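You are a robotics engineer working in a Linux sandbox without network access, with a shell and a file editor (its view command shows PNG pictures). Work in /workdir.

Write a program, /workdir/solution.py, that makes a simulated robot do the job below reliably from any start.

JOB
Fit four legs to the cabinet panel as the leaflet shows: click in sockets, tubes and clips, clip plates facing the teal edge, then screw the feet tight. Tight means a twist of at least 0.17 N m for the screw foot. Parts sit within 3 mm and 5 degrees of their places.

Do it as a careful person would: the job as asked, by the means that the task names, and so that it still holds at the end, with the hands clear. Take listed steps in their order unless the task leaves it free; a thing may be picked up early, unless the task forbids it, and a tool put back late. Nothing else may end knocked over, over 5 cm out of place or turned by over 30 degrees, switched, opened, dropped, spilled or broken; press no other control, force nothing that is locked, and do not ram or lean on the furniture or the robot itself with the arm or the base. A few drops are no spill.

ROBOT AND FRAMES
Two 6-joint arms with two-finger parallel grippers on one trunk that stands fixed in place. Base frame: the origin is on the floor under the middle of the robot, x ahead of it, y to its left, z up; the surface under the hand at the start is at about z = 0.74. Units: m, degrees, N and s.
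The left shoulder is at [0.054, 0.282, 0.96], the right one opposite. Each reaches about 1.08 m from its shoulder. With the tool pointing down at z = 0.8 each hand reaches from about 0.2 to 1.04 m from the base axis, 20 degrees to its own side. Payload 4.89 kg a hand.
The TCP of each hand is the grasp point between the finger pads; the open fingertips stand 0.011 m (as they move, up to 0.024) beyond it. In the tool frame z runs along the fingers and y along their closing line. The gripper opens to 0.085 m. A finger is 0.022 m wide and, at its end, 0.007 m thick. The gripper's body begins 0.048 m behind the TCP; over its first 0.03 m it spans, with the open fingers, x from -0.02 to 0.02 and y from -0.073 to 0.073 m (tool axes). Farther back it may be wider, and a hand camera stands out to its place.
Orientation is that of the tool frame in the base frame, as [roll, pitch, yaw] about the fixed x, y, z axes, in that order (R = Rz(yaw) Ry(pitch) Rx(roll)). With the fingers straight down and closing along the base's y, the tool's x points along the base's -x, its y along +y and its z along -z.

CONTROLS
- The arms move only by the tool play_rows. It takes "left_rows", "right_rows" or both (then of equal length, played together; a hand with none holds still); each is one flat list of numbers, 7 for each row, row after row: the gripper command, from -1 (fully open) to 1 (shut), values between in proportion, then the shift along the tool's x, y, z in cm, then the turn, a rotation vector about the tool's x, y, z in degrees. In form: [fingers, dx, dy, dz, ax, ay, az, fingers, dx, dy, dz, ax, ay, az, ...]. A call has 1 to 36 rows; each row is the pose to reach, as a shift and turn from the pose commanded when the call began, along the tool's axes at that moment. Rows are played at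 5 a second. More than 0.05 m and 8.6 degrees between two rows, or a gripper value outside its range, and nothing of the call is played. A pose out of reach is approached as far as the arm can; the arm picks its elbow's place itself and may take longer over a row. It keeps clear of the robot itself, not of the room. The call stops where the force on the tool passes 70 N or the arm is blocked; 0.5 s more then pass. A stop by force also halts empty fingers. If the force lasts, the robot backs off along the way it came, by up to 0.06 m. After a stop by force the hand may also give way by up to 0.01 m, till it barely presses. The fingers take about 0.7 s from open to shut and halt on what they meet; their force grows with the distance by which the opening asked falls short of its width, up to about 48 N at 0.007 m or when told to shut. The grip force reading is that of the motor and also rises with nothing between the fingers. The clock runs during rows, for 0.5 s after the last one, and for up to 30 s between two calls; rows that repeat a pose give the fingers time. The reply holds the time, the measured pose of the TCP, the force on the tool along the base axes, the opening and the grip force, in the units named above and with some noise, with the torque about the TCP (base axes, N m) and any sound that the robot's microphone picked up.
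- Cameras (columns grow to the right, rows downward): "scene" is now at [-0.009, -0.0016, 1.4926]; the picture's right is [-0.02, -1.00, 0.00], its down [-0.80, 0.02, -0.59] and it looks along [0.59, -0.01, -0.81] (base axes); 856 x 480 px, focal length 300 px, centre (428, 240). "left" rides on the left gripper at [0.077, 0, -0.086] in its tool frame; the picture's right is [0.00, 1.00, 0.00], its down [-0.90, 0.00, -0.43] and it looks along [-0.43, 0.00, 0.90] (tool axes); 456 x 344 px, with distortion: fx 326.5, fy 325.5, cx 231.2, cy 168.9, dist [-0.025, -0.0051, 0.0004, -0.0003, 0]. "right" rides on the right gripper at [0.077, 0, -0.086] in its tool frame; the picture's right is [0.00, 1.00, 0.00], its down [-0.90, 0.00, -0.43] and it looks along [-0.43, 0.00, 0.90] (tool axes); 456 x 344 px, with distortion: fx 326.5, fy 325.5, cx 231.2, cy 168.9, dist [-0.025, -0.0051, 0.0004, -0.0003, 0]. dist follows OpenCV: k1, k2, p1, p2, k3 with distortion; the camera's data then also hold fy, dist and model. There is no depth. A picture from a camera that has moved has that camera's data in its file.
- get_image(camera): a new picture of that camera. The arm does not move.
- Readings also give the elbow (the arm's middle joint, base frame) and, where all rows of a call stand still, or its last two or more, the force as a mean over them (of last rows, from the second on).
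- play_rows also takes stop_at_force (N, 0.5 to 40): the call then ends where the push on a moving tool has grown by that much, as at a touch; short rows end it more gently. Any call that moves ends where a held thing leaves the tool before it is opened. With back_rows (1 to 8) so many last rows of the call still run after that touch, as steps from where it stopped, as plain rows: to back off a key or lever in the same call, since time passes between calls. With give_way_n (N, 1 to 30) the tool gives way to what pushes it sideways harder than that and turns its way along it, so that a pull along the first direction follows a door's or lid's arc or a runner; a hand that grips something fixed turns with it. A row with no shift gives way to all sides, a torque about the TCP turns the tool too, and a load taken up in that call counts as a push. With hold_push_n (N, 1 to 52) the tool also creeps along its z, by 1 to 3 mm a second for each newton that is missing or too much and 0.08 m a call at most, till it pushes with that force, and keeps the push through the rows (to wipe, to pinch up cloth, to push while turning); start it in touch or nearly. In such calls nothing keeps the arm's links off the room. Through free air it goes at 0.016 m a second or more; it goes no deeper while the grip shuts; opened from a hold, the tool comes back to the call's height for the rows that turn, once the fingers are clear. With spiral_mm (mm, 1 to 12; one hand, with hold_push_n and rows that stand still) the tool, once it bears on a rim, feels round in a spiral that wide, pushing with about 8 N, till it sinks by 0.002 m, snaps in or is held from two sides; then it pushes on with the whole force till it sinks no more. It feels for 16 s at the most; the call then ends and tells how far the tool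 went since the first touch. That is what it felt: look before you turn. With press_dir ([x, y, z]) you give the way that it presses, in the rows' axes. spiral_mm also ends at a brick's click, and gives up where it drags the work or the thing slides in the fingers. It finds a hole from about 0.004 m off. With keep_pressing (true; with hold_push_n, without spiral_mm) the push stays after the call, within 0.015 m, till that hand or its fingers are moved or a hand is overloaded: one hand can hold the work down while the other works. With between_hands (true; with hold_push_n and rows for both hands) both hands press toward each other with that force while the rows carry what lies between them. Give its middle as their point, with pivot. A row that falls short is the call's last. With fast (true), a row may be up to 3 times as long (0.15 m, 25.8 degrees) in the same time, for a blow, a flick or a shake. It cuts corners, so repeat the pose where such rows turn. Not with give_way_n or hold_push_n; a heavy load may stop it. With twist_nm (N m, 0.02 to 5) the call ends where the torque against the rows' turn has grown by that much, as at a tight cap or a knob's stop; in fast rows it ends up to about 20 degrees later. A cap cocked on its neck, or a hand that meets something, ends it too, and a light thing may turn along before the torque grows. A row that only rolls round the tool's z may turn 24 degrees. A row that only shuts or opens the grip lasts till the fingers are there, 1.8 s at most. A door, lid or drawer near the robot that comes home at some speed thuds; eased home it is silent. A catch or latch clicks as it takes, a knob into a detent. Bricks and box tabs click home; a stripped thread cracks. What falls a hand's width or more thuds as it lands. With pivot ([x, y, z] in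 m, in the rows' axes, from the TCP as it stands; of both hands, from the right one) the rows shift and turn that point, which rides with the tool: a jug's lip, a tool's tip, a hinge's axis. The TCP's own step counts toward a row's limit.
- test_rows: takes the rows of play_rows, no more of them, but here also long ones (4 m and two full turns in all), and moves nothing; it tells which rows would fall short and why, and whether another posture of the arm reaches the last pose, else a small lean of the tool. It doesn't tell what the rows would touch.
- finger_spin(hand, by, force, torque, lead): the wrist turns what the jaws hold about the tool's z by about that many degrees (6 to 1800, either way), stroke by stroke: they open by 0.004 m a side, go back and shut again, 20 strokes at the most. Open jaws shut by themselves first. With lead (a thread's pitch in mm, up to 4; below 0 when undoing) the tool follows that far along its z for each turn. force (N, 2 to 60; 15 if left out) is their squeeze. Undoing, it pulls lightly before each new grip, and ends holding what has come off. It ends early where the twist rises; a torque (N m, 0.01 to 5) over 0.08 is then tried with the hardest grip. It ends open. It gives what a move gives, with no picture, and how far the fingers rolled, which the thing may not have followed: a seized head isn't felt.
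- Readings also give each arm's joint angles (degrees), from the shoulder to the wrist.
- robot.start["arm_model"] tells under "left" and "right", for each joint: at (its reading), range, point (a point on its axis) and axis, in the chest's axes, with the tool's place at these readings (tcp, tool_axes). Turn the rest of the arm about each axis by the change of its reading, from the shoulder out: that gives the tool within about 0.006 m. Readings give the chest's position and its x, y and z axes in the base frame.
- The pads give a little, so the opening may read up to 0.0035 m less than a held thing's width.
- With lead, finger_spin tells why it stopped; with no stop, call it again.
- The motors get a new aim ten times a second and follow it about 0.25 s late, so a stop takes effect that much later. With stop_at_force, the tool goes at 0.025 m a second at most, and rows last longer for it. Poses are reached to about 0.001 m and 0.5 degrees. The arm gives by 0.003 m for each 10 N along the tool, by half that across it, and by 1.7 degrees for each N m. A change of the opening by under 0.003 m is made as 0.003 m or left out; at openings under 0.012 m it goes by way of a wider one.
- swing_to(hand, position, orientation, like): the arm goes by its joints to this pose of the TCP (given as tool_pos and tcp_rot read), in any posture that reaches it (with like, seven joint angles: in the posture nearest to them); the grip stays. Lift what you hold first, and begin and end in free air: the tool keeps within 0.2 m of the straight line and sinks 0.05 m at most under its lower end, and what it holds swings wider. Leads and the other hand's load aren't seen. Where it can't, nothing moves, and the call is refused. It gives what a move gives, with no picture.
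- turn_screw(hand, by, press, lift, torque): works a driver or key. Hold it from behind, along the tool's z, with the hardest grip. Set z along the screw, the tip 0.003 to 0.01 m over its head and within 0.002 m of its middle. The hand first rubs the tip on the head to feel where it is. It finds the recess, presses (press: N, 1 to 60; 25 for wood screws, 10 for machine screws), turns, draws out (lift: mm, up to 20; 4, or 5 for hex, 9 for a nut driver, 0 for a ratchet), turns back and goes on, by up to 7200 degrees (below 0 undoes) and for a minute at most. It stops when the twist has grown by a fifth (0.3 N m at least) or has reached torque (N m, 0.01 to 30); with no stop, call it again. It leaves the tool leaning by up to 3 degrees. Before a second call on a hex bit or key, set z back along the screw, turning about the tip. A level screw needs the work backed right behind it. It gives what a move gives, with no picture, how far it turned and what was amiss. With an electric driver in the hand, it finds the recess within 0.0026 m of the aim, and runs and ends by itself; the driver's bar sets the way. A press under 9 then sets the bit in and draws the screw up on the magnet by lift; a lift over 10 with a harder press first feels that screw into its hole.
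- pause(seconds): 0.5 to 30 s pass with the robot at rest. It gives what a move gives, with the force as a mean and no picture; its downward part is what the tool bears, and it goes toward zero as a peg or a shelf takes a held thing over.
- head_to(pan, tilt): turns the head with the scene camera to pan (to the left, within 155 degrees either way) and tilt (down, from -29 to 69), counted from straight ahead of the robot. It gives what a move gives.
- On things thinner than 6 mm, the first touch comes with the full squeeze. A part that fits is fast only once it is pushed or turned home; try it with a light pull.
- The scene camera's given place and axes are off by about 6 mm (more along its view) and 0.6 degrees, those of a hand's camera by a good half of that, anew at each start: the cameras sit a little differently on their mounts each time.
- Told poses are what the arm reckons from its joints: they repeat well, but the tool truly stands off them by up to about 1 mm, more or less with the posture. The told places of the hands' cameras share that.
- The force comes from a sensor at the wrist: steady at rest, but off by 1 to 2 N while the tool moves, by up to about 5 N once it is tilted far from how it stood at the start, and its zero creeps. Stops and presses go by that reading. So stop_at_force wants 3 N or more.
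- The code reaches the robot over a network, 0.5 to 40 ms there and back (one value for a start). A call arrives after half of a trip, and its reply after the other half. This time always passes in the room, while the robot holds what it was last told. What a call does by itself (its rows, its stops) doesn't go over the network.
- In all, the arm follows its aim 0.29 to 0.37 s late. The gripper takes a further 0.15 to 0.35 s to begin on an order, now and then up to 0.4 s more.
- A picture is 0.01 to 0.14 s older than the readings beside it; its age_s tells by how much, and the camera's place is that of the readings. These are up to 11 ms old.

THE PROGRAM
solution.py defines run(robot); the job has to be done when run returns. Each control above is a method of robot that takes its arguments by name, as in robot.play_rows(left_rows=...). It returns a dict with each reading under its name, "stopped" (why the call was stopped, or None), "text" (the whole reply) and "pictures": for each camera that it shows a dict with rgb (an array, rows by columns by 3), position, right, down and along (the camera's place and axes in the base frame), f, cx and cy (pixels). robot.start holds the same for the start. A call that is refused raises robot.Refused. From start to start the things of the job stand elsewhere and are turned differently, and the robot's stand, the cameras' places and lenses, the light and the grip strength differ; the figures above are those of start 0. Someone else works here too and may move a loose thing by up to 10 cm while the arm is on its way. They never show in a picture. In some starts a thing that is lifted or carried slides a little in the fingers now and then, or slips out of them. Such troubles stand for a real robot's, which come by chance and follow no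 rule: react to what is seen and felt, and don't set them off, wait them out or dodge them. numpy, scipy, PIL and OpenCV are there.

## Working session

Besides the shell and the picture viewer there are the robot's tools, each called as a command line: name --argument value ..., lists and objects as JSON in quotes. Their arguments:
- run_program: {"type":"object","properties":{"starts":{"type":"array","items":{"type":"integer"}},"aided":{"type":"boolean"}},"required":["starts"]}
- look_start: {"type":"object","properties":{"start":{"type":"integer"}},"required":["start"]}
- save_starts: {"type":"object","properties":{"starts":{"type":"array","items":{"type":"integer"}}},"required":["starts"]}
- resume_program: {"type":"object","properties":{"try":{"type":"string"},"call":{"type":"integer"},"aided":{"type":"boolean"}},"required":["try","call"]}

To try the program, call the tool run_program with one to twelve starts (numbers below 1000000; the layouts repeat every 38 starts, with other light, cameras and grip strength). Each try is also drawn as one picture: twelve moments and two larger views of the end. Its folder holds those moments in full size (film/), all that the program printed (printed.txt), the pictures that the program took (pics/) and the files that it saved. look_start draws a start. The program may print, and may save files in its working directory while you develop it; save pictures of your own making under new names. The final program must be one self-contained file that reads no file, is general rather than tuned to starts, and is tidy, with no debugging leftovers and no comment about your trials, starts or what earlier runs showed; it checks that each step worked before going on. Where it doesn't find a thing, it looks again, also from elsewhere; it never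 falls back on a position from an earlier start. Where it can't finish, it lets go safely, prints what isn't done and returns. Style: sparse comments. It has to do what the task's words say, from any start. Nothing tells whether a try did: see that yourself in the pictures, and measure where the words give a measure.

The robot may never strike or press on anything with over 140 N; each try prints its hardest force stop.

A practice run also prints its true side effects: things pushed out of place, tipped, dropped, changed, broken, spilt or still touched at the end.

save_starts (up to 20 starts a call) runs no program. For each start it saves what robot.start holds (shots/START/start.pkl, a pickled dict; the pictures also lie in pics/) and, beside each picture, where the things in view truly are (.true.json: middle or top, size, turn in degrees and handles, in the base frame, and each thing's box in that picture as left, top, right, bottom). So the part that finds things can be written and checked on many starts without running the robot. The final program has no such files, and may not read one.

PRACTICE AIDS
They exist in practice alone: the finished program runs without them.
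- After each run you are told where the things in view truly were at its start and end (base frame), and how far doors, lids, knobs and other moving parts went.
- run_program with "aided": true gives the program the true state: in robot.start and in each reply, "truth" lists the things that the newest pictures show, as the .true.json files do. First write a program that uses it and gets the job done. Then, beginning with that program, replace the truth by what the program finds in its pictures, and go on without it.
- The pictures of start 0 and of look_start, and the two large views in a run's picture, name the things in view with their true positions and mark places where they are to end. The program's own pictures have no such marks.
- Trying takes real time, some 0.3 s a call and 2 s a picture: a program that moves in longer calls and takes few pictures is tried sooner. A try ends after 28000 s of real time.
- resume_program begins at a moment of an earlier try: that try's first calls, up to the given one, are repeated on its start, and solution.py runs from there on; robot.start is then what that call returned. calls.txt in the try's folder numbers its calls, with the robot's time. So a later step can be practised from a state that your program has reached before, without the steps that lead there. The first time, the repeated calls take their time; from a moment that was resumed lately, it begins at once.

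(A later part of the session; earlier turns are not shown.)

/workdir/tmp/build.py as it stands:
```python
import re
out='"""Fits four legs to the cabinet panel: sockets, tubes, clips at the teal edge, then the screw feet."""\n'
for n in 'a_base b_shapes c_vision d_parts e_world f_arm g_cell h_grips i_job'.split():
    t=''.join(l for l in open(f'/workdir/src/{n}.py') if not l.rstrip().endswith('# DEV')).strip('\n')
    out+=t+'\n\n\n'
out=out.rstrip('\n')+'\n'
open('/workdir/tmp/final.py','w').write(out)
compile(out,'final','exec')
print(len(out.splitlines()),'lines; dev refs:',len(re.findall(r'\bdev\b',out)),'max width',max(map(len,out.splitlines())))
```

```bash
cd /workdir; python tmp/build.py; sed -n 1,620p tmp/final.py
```

```text
1901 lines; dev refs: 0 max width 137
"""Fits four legs to the cabinet panel: sockets, tubes, clips at the teal edge, then the screw feet."""
import contextlib
import copy
import functools
import itertools

import cv2
import numpy as np
from numpy.lib.stride_tricks import sliding_window_view
from scipy import ndimage
from scipy.optimize import least_squares
from scipy.spatial.transform import Rotation

UP = np.array([0.0, 0.0, 1.0])
DOWN = np.diag([-1.0, 1.0, -1.0])
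OPEN = 0.085
TABLE = 0.74
BEHIND, AHEAD, ASIDE = -0.16, 1.0, 1.0
PANEL_TOP = TABLE + 0.018
HOLES = np.array([[-0.105, -0.0725, 0], [0.105, -0.0725, 0], [0.105, 0.0725, 0], [-0.105, 0.0725, 0]])


class Trouble(Exception):
    """A step didn't work."""


def unit(v):
    v = np.asarray(v, float)
    return v / np.maximum(np.linalg.norm(v, axis=-1, keepdims=True), 1e-12)


def turn(vector):
    return Rotation.from_rotvec(vector, degrees=True).as_matrix()


def turn_of(matrix):
    return Rotation.from_matrix(matrix).as_rotvec(degrees=True)


def yawed(angle):
    return turn([0, 0, angle])


def heading(angle):
    return np.array([np.cos(np.radians(angle)), np.sin(np.radians(angle)), 0.0])


def wrap(angle):
    return (angle + 180.0) % 360.0 - 180.0


def angle_between(a, b):
    return float(np.degrees(np.arccos(np.clip(unit(a) @ unit(b), -1, 1))))


def across(axis):
    u = unit(np.cross(axis, UP if abs(axis[2]) < 0.9 else [0.0, 1.0, 0.0]))
    return u, np.cross(axis, u)


def tip_reach(opening):
    """How far the fingertips stand beyond the TCP."""
    return min(0.024, np.sqrt(0.05715 ** 2 - (opening / 2 - 0.005) ** 2) - 0.032)


class Kinematics:
    """Closed-form model of one arm in its elbow-up posture; angles in degrees."""

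    def __init__(self, model, chest):
        point, axis = np.array(model["point"]) + chest, np.array(model["axis"])
        self.base, self.sign = point[0], np.sign(axis[0, 2])
        flat = point - np.outer((point - self.base) @ axis[1], axis[1])
        self.upper = np.linalg.norm(flat[3] - flat[1])
        self.fore = np.linalg.norm(flat[4] - flat[3])
        self.offset = (point[5] - self.base) @ axis[1]
        self.wrist = abs((point[6] - point[5]) @ axis[5])
        self.tool = abs((np.array(model["tcp"]) + chest - point[5]) @ axis[6])
        self.limits = np.delete(np.array(model["range"]), 2, axis=0)
        self.limits[4] = 12.0, 168.0

    def inverse(self, p, R):
        """Joint angles for poses, and the least margin to a joint's limit or to the elbow going too far back."""
        p, R = np.reshape(p, (-1, 3)), np.reshape(R, (-1, 3, 3))
        z = R[:, :, 2]
        w = p - self.tool * z - self.base
        far = np.maximum(np.hypot(w[:, 0], w[:, 1]), abs(self.offset) + 1e-6)
        pan = np.arctan2(w[:, 1], w[:, 0]) - np.arcsin(self.offset / far)
        out = np.stack([np.cos(pan), np.sin(pan), 0 * pan], 1)
        side = np.cross(UP, out)
        a = unit(np.cross(z, side))
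        r, h = ((w - self.wrist * a) * out).sum(1), (w - self.wrist * a)[:, 2]
        cos = (r * r + h * h - self.upper ** 2 - self.fore ** 2) / (2 * self.upper * self.fore)
        elbow = np.arccos(np.clip(cos, -1, 1))
        lift = np.arctan2(r, h) - np.arctan2(self.fore * np.sin(elbow), self.upper + self.fore * np.cos(elbow))
        pitch = np.arctan2(-a[:, 2], (a * out).sum(1))
        swing = np.arccos(np.clip(self.sign * (z * side).sum(1), -1, 1))
        roll = np.arctan2((np.cross(-a, R[:, :, 0]) * z).sum(1), (-a * R[:, :, 0]).sum(1))
        q = np.degrees(np.stack([self.sign * pan, lift, elbow, lift + elbow - pitch, swing, self.sign * roll], 1))
        rear = self.base[0] + self.upper * np.sin(lift) * out[:, 0] + np.minimum(1.4 * self.offset * side[:, 0], 0)
        return q, np.c_[q - self.limits[:, 0], self.limits[:, 1] - q, 200 * (rear - BEHIND)].min(1)

    def forward(self, q):
        """Tool poses and the joints' places (shoulder, elbow, wrists) for joint angles."""
        pan, lift, elbow, bend, swing, roll = np.radians(np.reshape(q, (-1, 6))).T[:, :, None]
        out = np.hstack([np.cos(pan), self.sign * np.sin(pan), 0 * pan])
        side = np.cross(UP, out)
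        ray = lambda t: np.sin(t) * out + np.cos(t) * UP
        knee = self.base + self.upper * ray(lift)
        first = knee + self.fore * ray(lift + elbow)
        second = first + self.offset * side
        a = ray(lift + elbow - bend + np.pi / 2)
        third = second + self.wrist * a
        z = self.sign * np.cos(swing) * side + np.sin(swing) * np.cross(side, a)
        x = -np.cos(roll) * a - self.sign * np.sin(roll) * np.cross(z, a)
        return third + self.tool * z, np.stack([x, np.cross(z, x), z], 2), np.stack([knee, first, second, third], 1)


INNER, OUTLINE, MARK = range(3)


def box_distance(points, half):
    d = np.abs(points) - half
    return np.linalg.norm(np.maximum(d, 0), axis=-1) + np.minimum(d.max(-1), 0)


def corners(low, high):
    return np.array([[x, y, z] for x in (low[0], high[0]) for y in (low[1], high[1]) for z in (low[2], high[2])])


def grid(xs, ys, zs):
    return np.stack(np.meshgrid(xs, ys, zs, indexing="ij"), -1).reshape(-1, 3)


def circle(radius, height, count):
    a = np.arange(count) * 2 * np.pi / count
    return np.stack([radius * np.cos(a), radius * np.sin(a), np.full(count, float(height))], 1)


class Shape:
    """A part turned about its z (up when fitted), in mm from its lower end; the first ring is its telltale mark."""

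    def __init__(self, name, tone, outline, rings, walls, lumps, blocks=()):
        self.name, self.tone, self.top = name, tone, self
        outline = np.array(outline, float)
        self.half, self.radius = outline[:, 1].max() / 2000, outline[:, 0].max() / 1000
        place = lambda rows: [np.reshape(row, (-1, 2)) / 1000 - [0, self.half] for row in rows]
        self.walls = place(walls)
        self.blocks = [(np.array(low) / 1000, np.array(high) / 1000) for low, high in blocks]
        solid = np.zeros((400, 800), np.uint8)
        for sign in (1, -1):
            cv2.fillPoly(solid, [np.round(outline * [4 * sign, 4] + [400, 40]).astype(np.int32)], 1)
        field = ndimage.distance_transform_edt(1 - solid) - ndimage.distance_transform_edt(solid)
        self.field = (field[:, 400:] / 4000).astype(np.float32)
        points, tangents = [], []
        for r, z in place([rings])[0]:
            points.append(circle(r, z, int(r * 2000)))
            tangents.append(unit(np.cross(UP, points[-1])))
        self.marked = len(points[0])
        self.lumps = [np.vstack([circle(r, z, 20) for r, z in lump]) for lump in place(lumps)]
        if outline[:, 0].min() > 0:
            rims = np.stack([circle(r, z, 12) for r, z in place([outline])[0]], 1)
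            self.lumps = [np.vstack([rims[k - 1], rims[k]]) for k in range(12)]
        for low, high in self.blocks:
            self.lumps.append(corners(low, high))
            for a, b in itertools.combinations(self.lumps[-1], 2):
                if np.count_nonzero(a != b) == 1:
                    n = int(np.linalg.norm(b - a) / 0.003) + 1
                    points.append(a + (np.arange(n)[:, None] + 0.5) / n * (b - a))
                    tangents.append(np.tile(unit(b - a), (n, 1)))
        self.points, self.tangents = np.vstack(points), np.vstack(tangents)
        self.hull = np.vstack(self.lumps)
        self.cuts = np.cumsum([len(lump) for lump in self.lumps])[:-1]
        self.size = np.linalg.norm(self.hull, axis=1).max()

    def distance(self, points):
        col = np.hypot(points[..., 0], points[..., 1]) * 4000
        row = (points[..., 2] + self.half) * 4000 + 40
        c, r = np.minimum(col, 399), np.clip(row, 0, 399)
        d = self.field[(r + 0.5).astype(int), (c + 0.5).astype(int)] + np.hypot(col - c, row - r) / 4000
        for low, high in self.blocks:
            d = np.minimum(d, box_distance(points - (low + high) / 2, (high - low) / 2))
        return d

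    def edges(self, eye, stride=1):
        """Edge points seen from eye, their sideways directions, and their kinds."""
        points, tangents = [self.points], [self.tangents]
        far, bearing = max(np.hypot(eye[0], eye[1]), 1e-6), np.arctan2(eye[1], eye[0])
        for (r0, z0), (r1, z1) in self.walls:
            cos = (r0 + (r1 - r0) * (eye[2] - z0) / (z1 - z0)) / far
            n = int((z1 - z0) / 0.002) + 1
            for a in bearing + np.arccos(cos) * np.array([1, -1]) if abs(cos) < 0.97 else ():
                low, high = (np.array([r * np.cos(a), r * np.sin(a), z]) for r, z in ((r0, z0), (r1, z1)))
                points.append(low + (np.arange(n)[:, None] + 0.5) / n * (high - low))
                tangents.append(np.tile(unit(high - low), (n, 1)))
        points, tangents = np.vstack(points)[::stride], np.vstack(tangents)[::stride]
        ray = unit(eye - points)
        side = np.cross(ray, tangents)
        steps = np.geomspace(0.0012, 2 * self.size, 22)[:, None, None]
        seen = (self.distance(points + steps * ray).min(0) > -0.0005) & (np.linalg.norm(side, axis=1) > 0.3)
        points, ray, side = points[seen], ray[seen], unit(side[seen])
        steps = np.r_[-steps[::2], np.zeros((1, 1, 1)), steps[::2]]
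        free = [self.distance(points + s * 0.0012 * side + steps * ray).min(0) > 0 for s in (1, -1)]
        kind = np.where(free[0] != free[1], OUTLINE, np.where(np.flatnonzero(seen) * stride < self.marked, MARK, INNER))
        inward = np.where(kind == MARK, (side * points)[:, :2].sum(1) < 0, free[1])
        return points, np.where(inward[:, None], -side, side), kind


SOCKET = Shape("socket", "dark",
               outline=[(0, 0), (5.8, 0), (7, 1.5), (7, 11.8), (28, 11.8), (28, 15.7), (20.6, 15.7), (19.8, 38),
                        (17.5, 38), (15.2, 35.5), (15.2, 18), (0, 18)],
               rings=[(17.5, 38), (5.8, 0.4), (28, 11.8), (28, 15.7), (20.7, 15.8), (19.8, 38), (15.2, 35.5), (15.1, 18)],
               walls=[[(7, 1.5), (7, 11.8)], [(28, 11.8), (28, 15.7)], [(20.1, 30), (19.8, 38)]],
               lumps=[[(7, 0), (7, 12)], [(28, 12), (28, 15.5)], [(23, 15.5), (19.8, 38)]])
TUBE = Shape("tube", "blue",
             outline=[(0, 14), (10.5, 14), (10.5, 0), (13.8, 0), (15, 1.5), (15, 31), (17.8, 31), (17.8, 34), (15, 34),
                      (15, 75), (14, 76), (12, 76), (12, 62), (0, 62)],
             rings=[(12, 76), (10.5, 0), (14.4, 0.5), (17.8, 31), (17.8, 34), (14.2, 75.8)],
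             walls=[[(15, 2), (15, 30)], [(17.8, 31), (17.8, 34)], [(15, 35), (15, 75)]],
             lumps=[[(15, 0), (15, 76)], [(18, 31), (18, 34)]])
FOOT = Shape("foot", "dark",
             outline=[(0, 0), (7.7, 0), (9.3, 1.5), (9.3, 22.5), (15.3, 22.5), (15.3, 27.5), (22, 27.5), (25.5, 30.2),
                      (25.5, 40.5), (23.7, 42), (20, 42), (18, 40.5), (0, 40.5)],
             rings=[(19.3, 40.8), (7.7, 0.3), (15.3, 22.5), (25.5, 30.2), (25.5, 40.5), (23.7, 42)],
             walls=[[(9.3, 1.5), (9.3, 22.5)], [(15.3, 22.5), (15.3, 26.5)], [(25.5, 30.2), (25.5, 40.5)]],
             lumps=[[(9, 0), (9, 23)], [(15, 23), (15, 28)], [(22, 27.5), (25.5, 30.2)], [(25.5, 30.2), (25.5, 42)]])
CLIP = Shape("clip", "yellow",
             outline=[(15.7, 0), (19.5, 0), (19.5, 18), (15.7, 18)],
             rings=[(16, 17.7), (19.2, 0.3), (19.2, 17.7), (16, 0.3)],
             walls=[[(19.5, 1), (19.5, 17)]],
             lumps=[],
             blocks=[((18, -6, -7), (27.5, 6, 7)), ((27.5, -17.5, -9), (30.5, 17.5, 9))])
SHAPES = SOCKET, TUBE, CLIP, FOOT


class Part:
    """A shape at a pose; below the level floor it is hidden in its seat."""

    def __init__(self, shape, p, R, score=0.0, floor=-np.inf):
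        self.shape, self.p, self.R, self.score, self.floor = shape, np.array(p, float), R, score, floor

    @property
    def axis(self):
        return self.R[:, 2]

    def placed(self, points):
        return self.p + points @ self.R.T

    def distance(self, points):
        return self.shape.distance((points - self.p) @ self.R)

    def carried(self, p, R):
        return Part(self.shape, p + R @ self.p, R @ self.R, self.score)

    def seen_from(self, p, R):
        return self.carried(-R.T @ p, R.T)


def frame_of(axis):
    return np.stack([*across(unit(axis)), unit(axis)], 1)


def hand_lumps(opening):
    """Convex pieces of the fingers and their links, in the tool's frame."""
    h, t = opening / 2, tip_reach(opening)
    link = [(h + 0.001, t - 0.040), (h + 0.014, t - 0.040), (h + 0.032, t - 0.048), (0.069, -0.076), (0.069, -0.09),
            (0.007, -0.08)]
    lumps = [corners(*box) for box in hand_boxes(opening)[:2]]
    lumps.append(np.array([[x, y, z] for x in (-0.0195, 0.0195) for y, z in link]))
    return lumps + [lump * [1, -1, 1] for lump in lumps]


def hand_boxes(opening):
    """Boxes round one finger, the body and the camera; the other half of the hand mirrors them in y."""
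    h, t = opening / 2, tip_reach(opening)
    return np.array([[(-0.011, h, t - 0.038), (0.011, h + 0.0075, t)],
                     [(-0.008, h + 0.007, t - 0.042), (0.008, h + 0.0135, t - 0.006)],
                     [(-0.0195, h, t - 0.055), (0.0195, min(h + 0.034, 0.073), t - 0.040)],
                     [(-0.0195, 0, t - 0.075), (0.0195, min(h + 0.047, 0.073), t - 0.055)],
                     [(-0.0195, 0, -0.098), (0.0195, 0.072, t - 0.075)],
                     [(-0.055, 0, -0.12), (0.0375, 0.022, -0.08)],
                     [(0.0375, 0, -0.125), (0.099, 0.017, -0.079)]])


@functools.lru_cache(64)
def hand_points(opening):
    points = []
    for k, (low, high) in enumerate(hand_boxes(opening)):
        counts = np.ceil((high - low) / (0.008 if k < 2 else 0.018)).astype(int) + 1
        inside = grid(*map(np.linspace, low, high, counts))
        points.append(inside[(np.isclose(inside, high) | np.isclose(inside, low) & (low != 0)).any(1)])
    points = np.vstack(points)
    return np.vstack([points, points * [1, -1, 1]])


def hand_distance(points, opening):
    points = np.where([False, True, False], np.abs(points), points)
    return np.min([box_distance(points - (low + high) / 2, (high - low) / 2) for low, high in hand_boxes(opening)], 0)


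def sample(image, pixels):
    pixels = np.asarray(pixels, np.float32)
    rows = pixels.reshape(-1, pixels.shape[-2], 2)
    return cv2.remap(image, rows, None, cv2.INTER_LINEAR, borderMode=cv2.BORDER_REPLICATE).reshape(pixels.shape[:-1])


def fill_hull(image, pixels, value):
    hull = cv2.convexHull(np.round(np.clip(pixels, -3000, 3000) * 16).astype(np.int32))
    cv2.fillConvexPoly(image, hull, value, shift=4)


def camera_pose(picture):
    axes = np.array([picture["right"], picture["down"], picture["along"]], float).T
    return np.array(picture["position"], float), Rotation.from_matrix(axes).as_matrix()


class View:
    """A picture, the pose of its camera, and how much each pixel looks like each material."""

    def __init__(self, picture, neutral=(0.0, 0.0), pose=None):
        rgb = picture["rgb"].astype(np.float32)
        self.focal = np.array([picture["f"], picture.get("fy", picture["f"])])
< truncated lines 323-340 >
...blue, view.green, clear = (cv2.resize(image, None, fx=0.5, fy=0.5, interpolation=cv2.INTER_AREA)
                                                   for image in (self.gray, self.blue, self.green, self.clear * 255))
        view.clear, view.tones, view.ridges = clear // 255, {}, None
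        view.focal, view.centre, view.size = self.focal / 2, self.centre / 2 - 0.25, self.size // 2
        return view

    def cover(self, lumps, margin=2):
        mask = np.zeros_like(self.clear)
        for lump in lumps:
            lump = lump[(lump - self.position) @ self.axes[:, 2] > 0.005]
            if len(lump):
                fill_hull(mask, self.project(lump), 1)
        self.clear = self.clear & (1 - cv2.dilate(mask, np.ones((2 * margin + 1,) * 2, np.uint8)))

    def project(self, points):
        c = (np.asarray(points) - self.position) @ self.axes
        n = np.clip(c[..., :2] / np.maximum(c[..., 2:], 1e-3), -3, 3)
        k1, k2, p1, p2, k3 = self.dist
        x, y = n[..., 0], n[..., 1]
        r = np.minimum(x * x + y * y, 1.5)
        gain = 1 + r * (k1 + r * (k2 + r * k3))
        bent = np.stack([x * gain + 2 * p1 * x * y + p2 * (r + 2 * x * x),
                         y * gain + 2 * p2 * x * y + p1 * (r + 2 * y * y)], -1)
        return bent * self.focal + self.centre

    def on_level(self, pixels, z):
        n = ((np.asarray(pixels, float) - self.centre) / self.focal).reshape(-1, 1, 2)
        n = cv2.undistortPoints(n, np.eye(3), self.dist).reshape(-1, 2)
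        rays = np.c_[n, np.ones(len(n))] @ self.axes.T
        return self.position + rays * (z - self.position[2]) / np.minimum(rays[:, 2:], -1e-3)

    def shows(self, pixels, margin=2):
        inside = ((pixels >= margin) & (pixels <= self.size - 1 - margin)).all(-1)
        at = np.clip(pixels + 0.5, 0, self.size - 1).astype(int)
        return inside & (self.clear[at[..., 1], at[..., 0]] > 0)

    def tone(self, name):
        """From -1 to 1: how much each pixel looks dark, blue, yellow or like wood."""
        if name not in self.tones:
            blue, green = self.blue - self.neutral[0], self.green - self.neutral[1]
            wood = (blue < -0.2) & (self.gray > 55) & (self.clear > 0)
            level = np.median(self.gray[wood]) if wood.mean() > 0.03 else 0.6 * np.percentile(self.gray, 80)
            gray = self.gray / level
            if name == "wood":
                tone = np.tanh((-0.17 - blue) / 0.06)
            elif name == "yellow":
                tone = np.minimum(np.tanh((-0.62 - blue) / 0.12), np.tanh((green - 0.36 * blue - 0.04) / 0.06))
            elif name == "dark":
                tone = np.tanh((0.72 + np.clip(blue + 0.12, -0.3, 0) * 1.3 - gray) / 0.1)
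            else:
                tone = np.tanh((blue - 0.026) / 0.02)
                tone = np.where(blue > -0.1, np.maximum(tone, np.clip((0.8 - gray) * 6, -1, 0.1)), tone)
                tone = np.minimum(tone, np.clip((gray - 0.55) * 6, -0.3, 1))
            self.tones[name] = tone.astype(np.float32)
        return self.tones[name]


def find_holes(view):
    """Middles of the round holes in bright surfaces, taken at the panel's level."""
    size = int(view.focal[0] * 0.028 / (view.position[2] - PANEL_TOP)) | 1
    ground = cv2.morphologyEx(view.gray, cv2.MORPH_CLOSE, np.ones((size, size), np.uint8))
    mask = (view.gray < 0.72 * ground) & (ground > 0.6 * np.percentile(ground, 97))
    _, _, stats, middles = cv2.connectedComponentsWithStats(mask.astype(np.uint8))
    spokes, radii, found = circle(1, 0, 24), np.arange(0.004, 0.012, 0.0001), []
    design = np.c_[spokes[:, :2], np.ones(24)]
    for area, middle in zip(stats[1:, 4], middles[1:]):
        at = view.on_level([middle], PANEL_TOP)[0]
        rim = view.project(at + 0.008 * spokes)
        if not view.shows(rim, 4).all() or not 0.5 < area / (cv2.contourArea(rim.astype(np.float32)) + 1e-6) < 1.7:
            continue
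        for _ in range(2):
            profile = sample(view.gray, view.project(at + spokes[:, None] * radii[:, None]))
            r = radii[ndimage.gaussian_filter1d(profile, 6, axis=1, order=1).argmax(1)]
            fit = np.linalg.lstsq(design, r, rcond=None)[0]
            at = at + [fit[0], fit[1], 0]
        if np.std(r - design @ fit) < 0.0002 + 0.4 * np.linalg.norm(view.position - at) / view.focal[0]:
            found.append(at)
    return np.array(found).reshape(-1, 3)


def fit_flat(model, seen):
    """The shift and yaw that lay the model's points on the seen ones."""
    a, b = (model - model.mean(0))[:, :2] @ [1, 1j], (seen - seen.mean(0))[:, :2] @ [1, 1j]
    yaw = np.degrees(np.angle(np.vdot(a, b)))
    return seen.mean(0) - yawed(yaw) @ model.mean(0), yaw


def find_panel(view):
    """Middle and yaw (but for a half turn) of the panel's pattern of holes, or None."""
    holes, best = find_holes(view), (0.008, None)
    for a, b in itertools.permutations(holes, 2):
        if abs(np.linalg.norm(a - b) - np.linalg.norm(HOLES[0] - HOLES[2])) < 0.015:
            p, yaw = fit_flat(HOLES[[0, 2]], np.array([a, b]))
            gaps = np.linalg.norm((p + HOLES @ yawed(yaw).T)[:, None] - holes, axis=2)
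            if gaps.min(1).max() < best[0]:
                best = gaps.min(1).max(), fit_flat(HOLES, holes[gaps.argmin(1)])
    return best[1]


def calibrate(views, p, yaw):
    """A hand camera's offset from its told pose, and the panel's pose, from the holes in several views."""
    sights = []
    for view in views:
        for hole in find_holes(view):
            gaps = np.linalg.norm(p + HOLES @ yawed(yaw).T - hole, axis=1)
            if gaps.min() < 0.035:
                sights.append((view, gaps.argmin(), view.project(hole)))

    def misses(x):
        holes = [x[6], x[7], PANEL_TOP] + HOLES @ yawed(x[8]).T
        for view in views:
            view.correct(x)
        return np.concatenate([view.project(holes[k]) - at for view, k, at in sights] + [x[:3] * 20, x[3:6] * 0.2])

    if len(sights) < 8:
        return None
    fit = least_squares(misses, [0] * 6 + [p[0], p[1], yaw], loss="soft_l1", f_scale=0.3,
                        x_scale=[0.001] * 3 + [0.1] * 3 + [0.001, 0.001, 0.1])
    if np.median(np.abs(misses(fit.x))) > 0.5:
        return None
    return fit.x[:6], np.array([*fit.x[6:8], PANEL_TOP]), fit.x[8]


def panel_tint(view, p, yaw):
    """The camera's colour cast in blue and green, from the nearly white panel."""
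    at = view.project(p + grid(np.linspace(-0.08, 0.08, 9), np.linspace(-0.06, 0.06, 9), [0]) @ yawed(yaw).T)
    return np.median([sample(image, at)[view.shows(at)] for image in (view.blue, view.green)], 1) + [0.028, 0]


def tealness(views, p, yaw):
    """How much greener than the panel the long edge on the side of the panel's -y is."""
    total = 0.0
    for view in views:
        strip = grid(np.linspace(-0.13, 0.13, 27), np.linspace(-0.13, -0.118, 13), [0]).reshape(27, 13, 3)
        at = view.project(p + strip @ yawed(yaw).T)
        green, seen = sample(view.green, at), view.shows(at).all(1)
        total += np.clip(green.max(1) - green[:, -1] - 0.04, 0, 0.2)[seen].sum()
    return total


def mean_tone(views, name, points, maps=None):
    total, count = 0.0, 0.0
    for k, view in enumerate(views):
        at = view.project(points)
        seen = view.shows(at)
        total, count = total + seen * sample(maps[k] if maps else view.tone(name), at), count + seen
    return total / np.maximum(count, 1), count


def match_furniture(views, points, woody, xs, ys, yaws):
    """The place and yaw at which the points look most like wood where they should, and least elsewhere."""
    def best(places, yaws):
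        scores = [mean_tone(views, "wood", places[:, None] + points @ yawed(yaw).T)[0] @ woody for yaw in yaws]
        j, i = np.unravel_index(np.argmax(scores), (len(yaws), len(places)))
        return places[i], yaws[j], scores[j][i] / len(points)

    p, yaw, score = best(grid(xs, ys, [TABLE]), yaws)
    for step in (0.008, 0.003, 0.001):
        near = np.arange(-2, 3)
        p, yaw, score = best(p + grid(near * step, near * step, [0]), yaw + near * step * 300)
    return p, yaw, score


def outline_points(low, high, z, count):
    xs, ys = np.linspace(low[0], high[0], count), np.linspace(low[1], high[1], count)
    return np.vstack([grid(xs, ys[[0, -1]], [z]), grid(xs[[0, -1]], ys[1:-1], [z])])


BOARD = [((-0.145, -0.13, 0), (0.145, 0.13, 0.012)), ((-0.095, -0.1, 0), (-0.045, 0.1, 0.026)),
         ((0.075, -0.1, 0), (0.125, 0.1, 0.036))]


def find_board(views, xs, ys, yaws):
    points, woody = [], []
    for (low, high), sign in zip(BOARD, (-1, 1, 1)):
        for inset in (0.004, 0.012, -0.004, -0.012):
            points.append(outline_points(np.add(low, inset), np.subtract(high, inset), high[2], 5))
            woody += [sign * np.sign(inset)] * len(points[-1])
    return match_furniture(views, np.vstack(points), np.array(woody), xs, ys, yaws)


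def find_leaflet(views, xs, ys):
    face = lambda sides, zs: grid([0], sides, zs) @ np.array([[1, 0, 0], [0, 1, 0], [0.364, 0, 1]]) - [0.096, 0, 0]
    paper = np.vstack([face(np.linspace(-0.2, 0.2, 15), [0.008, 0.025]), face([-0.2, 0.2], np.arange(0.04, 0.13, 0.02))])
    wood = np.vstack([grid([-0.104, -0.12], np.linspace(-0.2, 0.2, 15), [0]), face([-0.225, 0.225], np.arange(0, 0.13, 0.02))])
    woody = np.r_[-np.ones(len(paper)), np.ones(len(wood))]
    return match_furniture(views, np.vstack([paper, wood]), woody, xs, ys, np.arange(-24, 25, 4))


def match_panel(views, p, yaw):
    """The panel's pose by its outline, up to some way from where it stood."""
    inside = grid(np.linspace(-0.14, 0.14, 9), np.linspace(-0.108, 0.108, 7), [0.018])
    outside = outline_points((-0.163, -0.137), (0.163, 0.13), 0.009, 14)
    near = np.arange(-0.13, 0.131, 0.013)
    p, yaw, score = match_furniture(views, np.vstack([inside, outside]), np.r_[-np.ones(len(inside)), np.ones(len(outside))],
                                    p[0] + near, p[1] + near, yaw + np.arange(-40, 41, 5))
    return np.array([*p[:2], PANEL_TOP]), yaw, score


PAR = {SOCKET: 0.6, TUBE: 0.51, CLIP: 0.68, FOOT: 0.6}


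def silhouette(shape, pixels, size):
    mask = np.zeros(size[::-1], np.uint8)
    for lump in np.split(pixels, shape.cuts):
        fill_hull(mask, lump, 1)
    return mask


def attitudes(shape):
    if shape is CLIP:
        return [yawed(a) @ turn([0, tilt, 0]) @ yawed(spin) for a in range(0, 360, 15)
                for tilt, spin in ((0, 0), (90, 0), (90, 70), (90, 180))]
    tilts = {SOCKET: (28, 57, 85, 110, 150), TUBE: (55, 76, 90, 104), FOOT: (30, 58, 90, 122, 155)}[shape]
    return [np.eye(3), turn([0, 180, 0])] + [yawed(a) @ turn([0, tilt, 0]) for tilt in tilts
                                             for a in np.arange(0, 360, 10 if shape is TUBE else 360 / 24 if 40 < tilt < 140 else 24)]


def edge_maps(view):
    """For each of eight directions, how near each pixel is to an edge that faces that way."""
    if view.ridges is None:
        gray = np.log(cv2.GaussianBlur(view.gray, (0, 0), 0.8) + 30)
        gx, gy = (cv2.Sobel(gray, cv2.CV_32F, *order) / 4 for order in ((1, 0), (0, 1)))
        size, angle = np.hypot(gx, gy) + 1e-6, np.arctan2(gy, gx)
        at = np.stack(np.meshgrid(*map(np.arange, view.size)), -1)
        step = np.stack([gx, gy], -1) / size[..., None]
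        crest = (size >= sample(size, at + step)) & (size >= sample(size, at - step))
        strength = np.clip((size - 0.015) / 0.06, 0, 1) * crest * view.clear
        view.ridges = [strength * np.cos(angle - k * np.pi / 8) ** 8 for k in range(8)]
    return view.ridges


def propose(shape, views, spot, span, height, keep=4):
    """Poses near a spot, resting on the ground, at which the shape's edges and tone match the views best."""
    cell, near = 0.0015, np.arange(-span, span + 1e-6, 0.002)
    levels = np.arange(TABLE + 0.008, TABLE + 0.075, 0.002)
    places = grid(spot[0] + near, spot[1] + near, levels)
    wide = np.arange(-25, len(near) + 25) * 0.002 - span
    relief = height(spot + grid(wide, wide, [0])).reshape(len(wide), -1)
    reliefs = np.stack([ndimage.minimum_filter(relief, 7), ndimage.maximum_filter(relief, 7)])
    reliefs = sliding_window_view(reliefs, (len(near),) * 2, (1, 2))
    inner, slack = int(1.3 * shape.size / cell), int((span + 0.02) / cell)
    patches = []
    for view in views:
        middle, scale = view.project(spot), view.focal[0] * cell / ((spot - view.position) @ view.axes[:, 2])
        if scale > 0 and view.shows(middle):
            cut = lambda image: cv2.warpAffine(
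                image.astype(np.float32), np.c_[np.eye(2) * scale, middle - (inner + slack) * scale],
                (2 * (inner + slack) + 1,) * 2, flags=cv2.INTER_LINEAR | cv2.WARP_INVERSE_MAP)
            spread = np.ones((2 * int(scale / 2 + 0.5) + 1,) * 2, np.uint8)
            maps = [cv2.GaussianBlur(cut(cv2.dilate(image.astype(np.float32), spread)), (0, 0), 1.0) for image in edge_maps(view)]
            maps = np.array(maps + [0.1 * cut(view.tone(shape.tone) * view.clear)])
            at = np.clip((view.project(places) - middle) / scale + slack + 0.5, 0, 2 * slack).astype(int)
            patches.append((view, scale, sliding_window_view(maps, (2 * slack + 1,) * 2, (1, 2)), at[:, 1] * (2 * slack + 1) + at[:, 0]))
    found = []
    for R in attitudes(shape) if patches else ():
        hull = shape.hull @ R.T
        i, j = np.round(hull[:, :2].T / 0.002).astype(int) + 25
        rests = reliefs[:, i, j] - hull[:, 2, None, None]
        racked = shape.cuts[0] if shape.tone == "dark" and R[2, 2] > 0.99 else 0
        low = np.maximum(rests[0, racked:].max(0), TABLE - hull[:, 2].min())
        allowed = np.flatnonzero((levels > low[..., None] - 0.004) & (levels < rests[1].max(0)[..., None] + 0.004))
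        p, total = np.array([*spot[:2], np.median(low)]), 0.0
        for view, scale, windows, at in patches:
            points, side, _ = shape.edges((view.position - p) @ R, 2)
            points = p + points @ R.T
            pixels = view.project(np.vstack([[p], points, points + 0.001 * side @ R.T]))
            edge, out = np.split(pixels[1:] - pixels[0], 2)
            facing = np.round(np.arctan2(*(out - edge).T[::-1]) * 8 / np.pi).astype(int) % 8
            x, y = np.clip(np.stack([edge, 0.7 * edge]) / scale + inner + 0.5, 0, 2 * inner).astype(int).transpose(2, 0, 1)
            match = windows[facing, y[0], x[0]].sum(0) / (len(edge) + 10) + windows[8, y[1, ::3], x[1, ::3]].mean(0)
            total = total + match.ravel()[at[allowed]]
        if len(allowed):
            found.append(Part(shape, places[allowed[total.argmax()]], R, total.max() / len(patches)))
    found.sort(key=lambda part: -part.score)
    chosen = []
    for part in found:
        wanted = len(chosen) < keep or abs(part.axis[2]) > 0.99 and shape is not CLIP
        if wanted and all(twist_between(part, other) > 22 for other in chosen):
            chosen.append(part)
    return chosen
```

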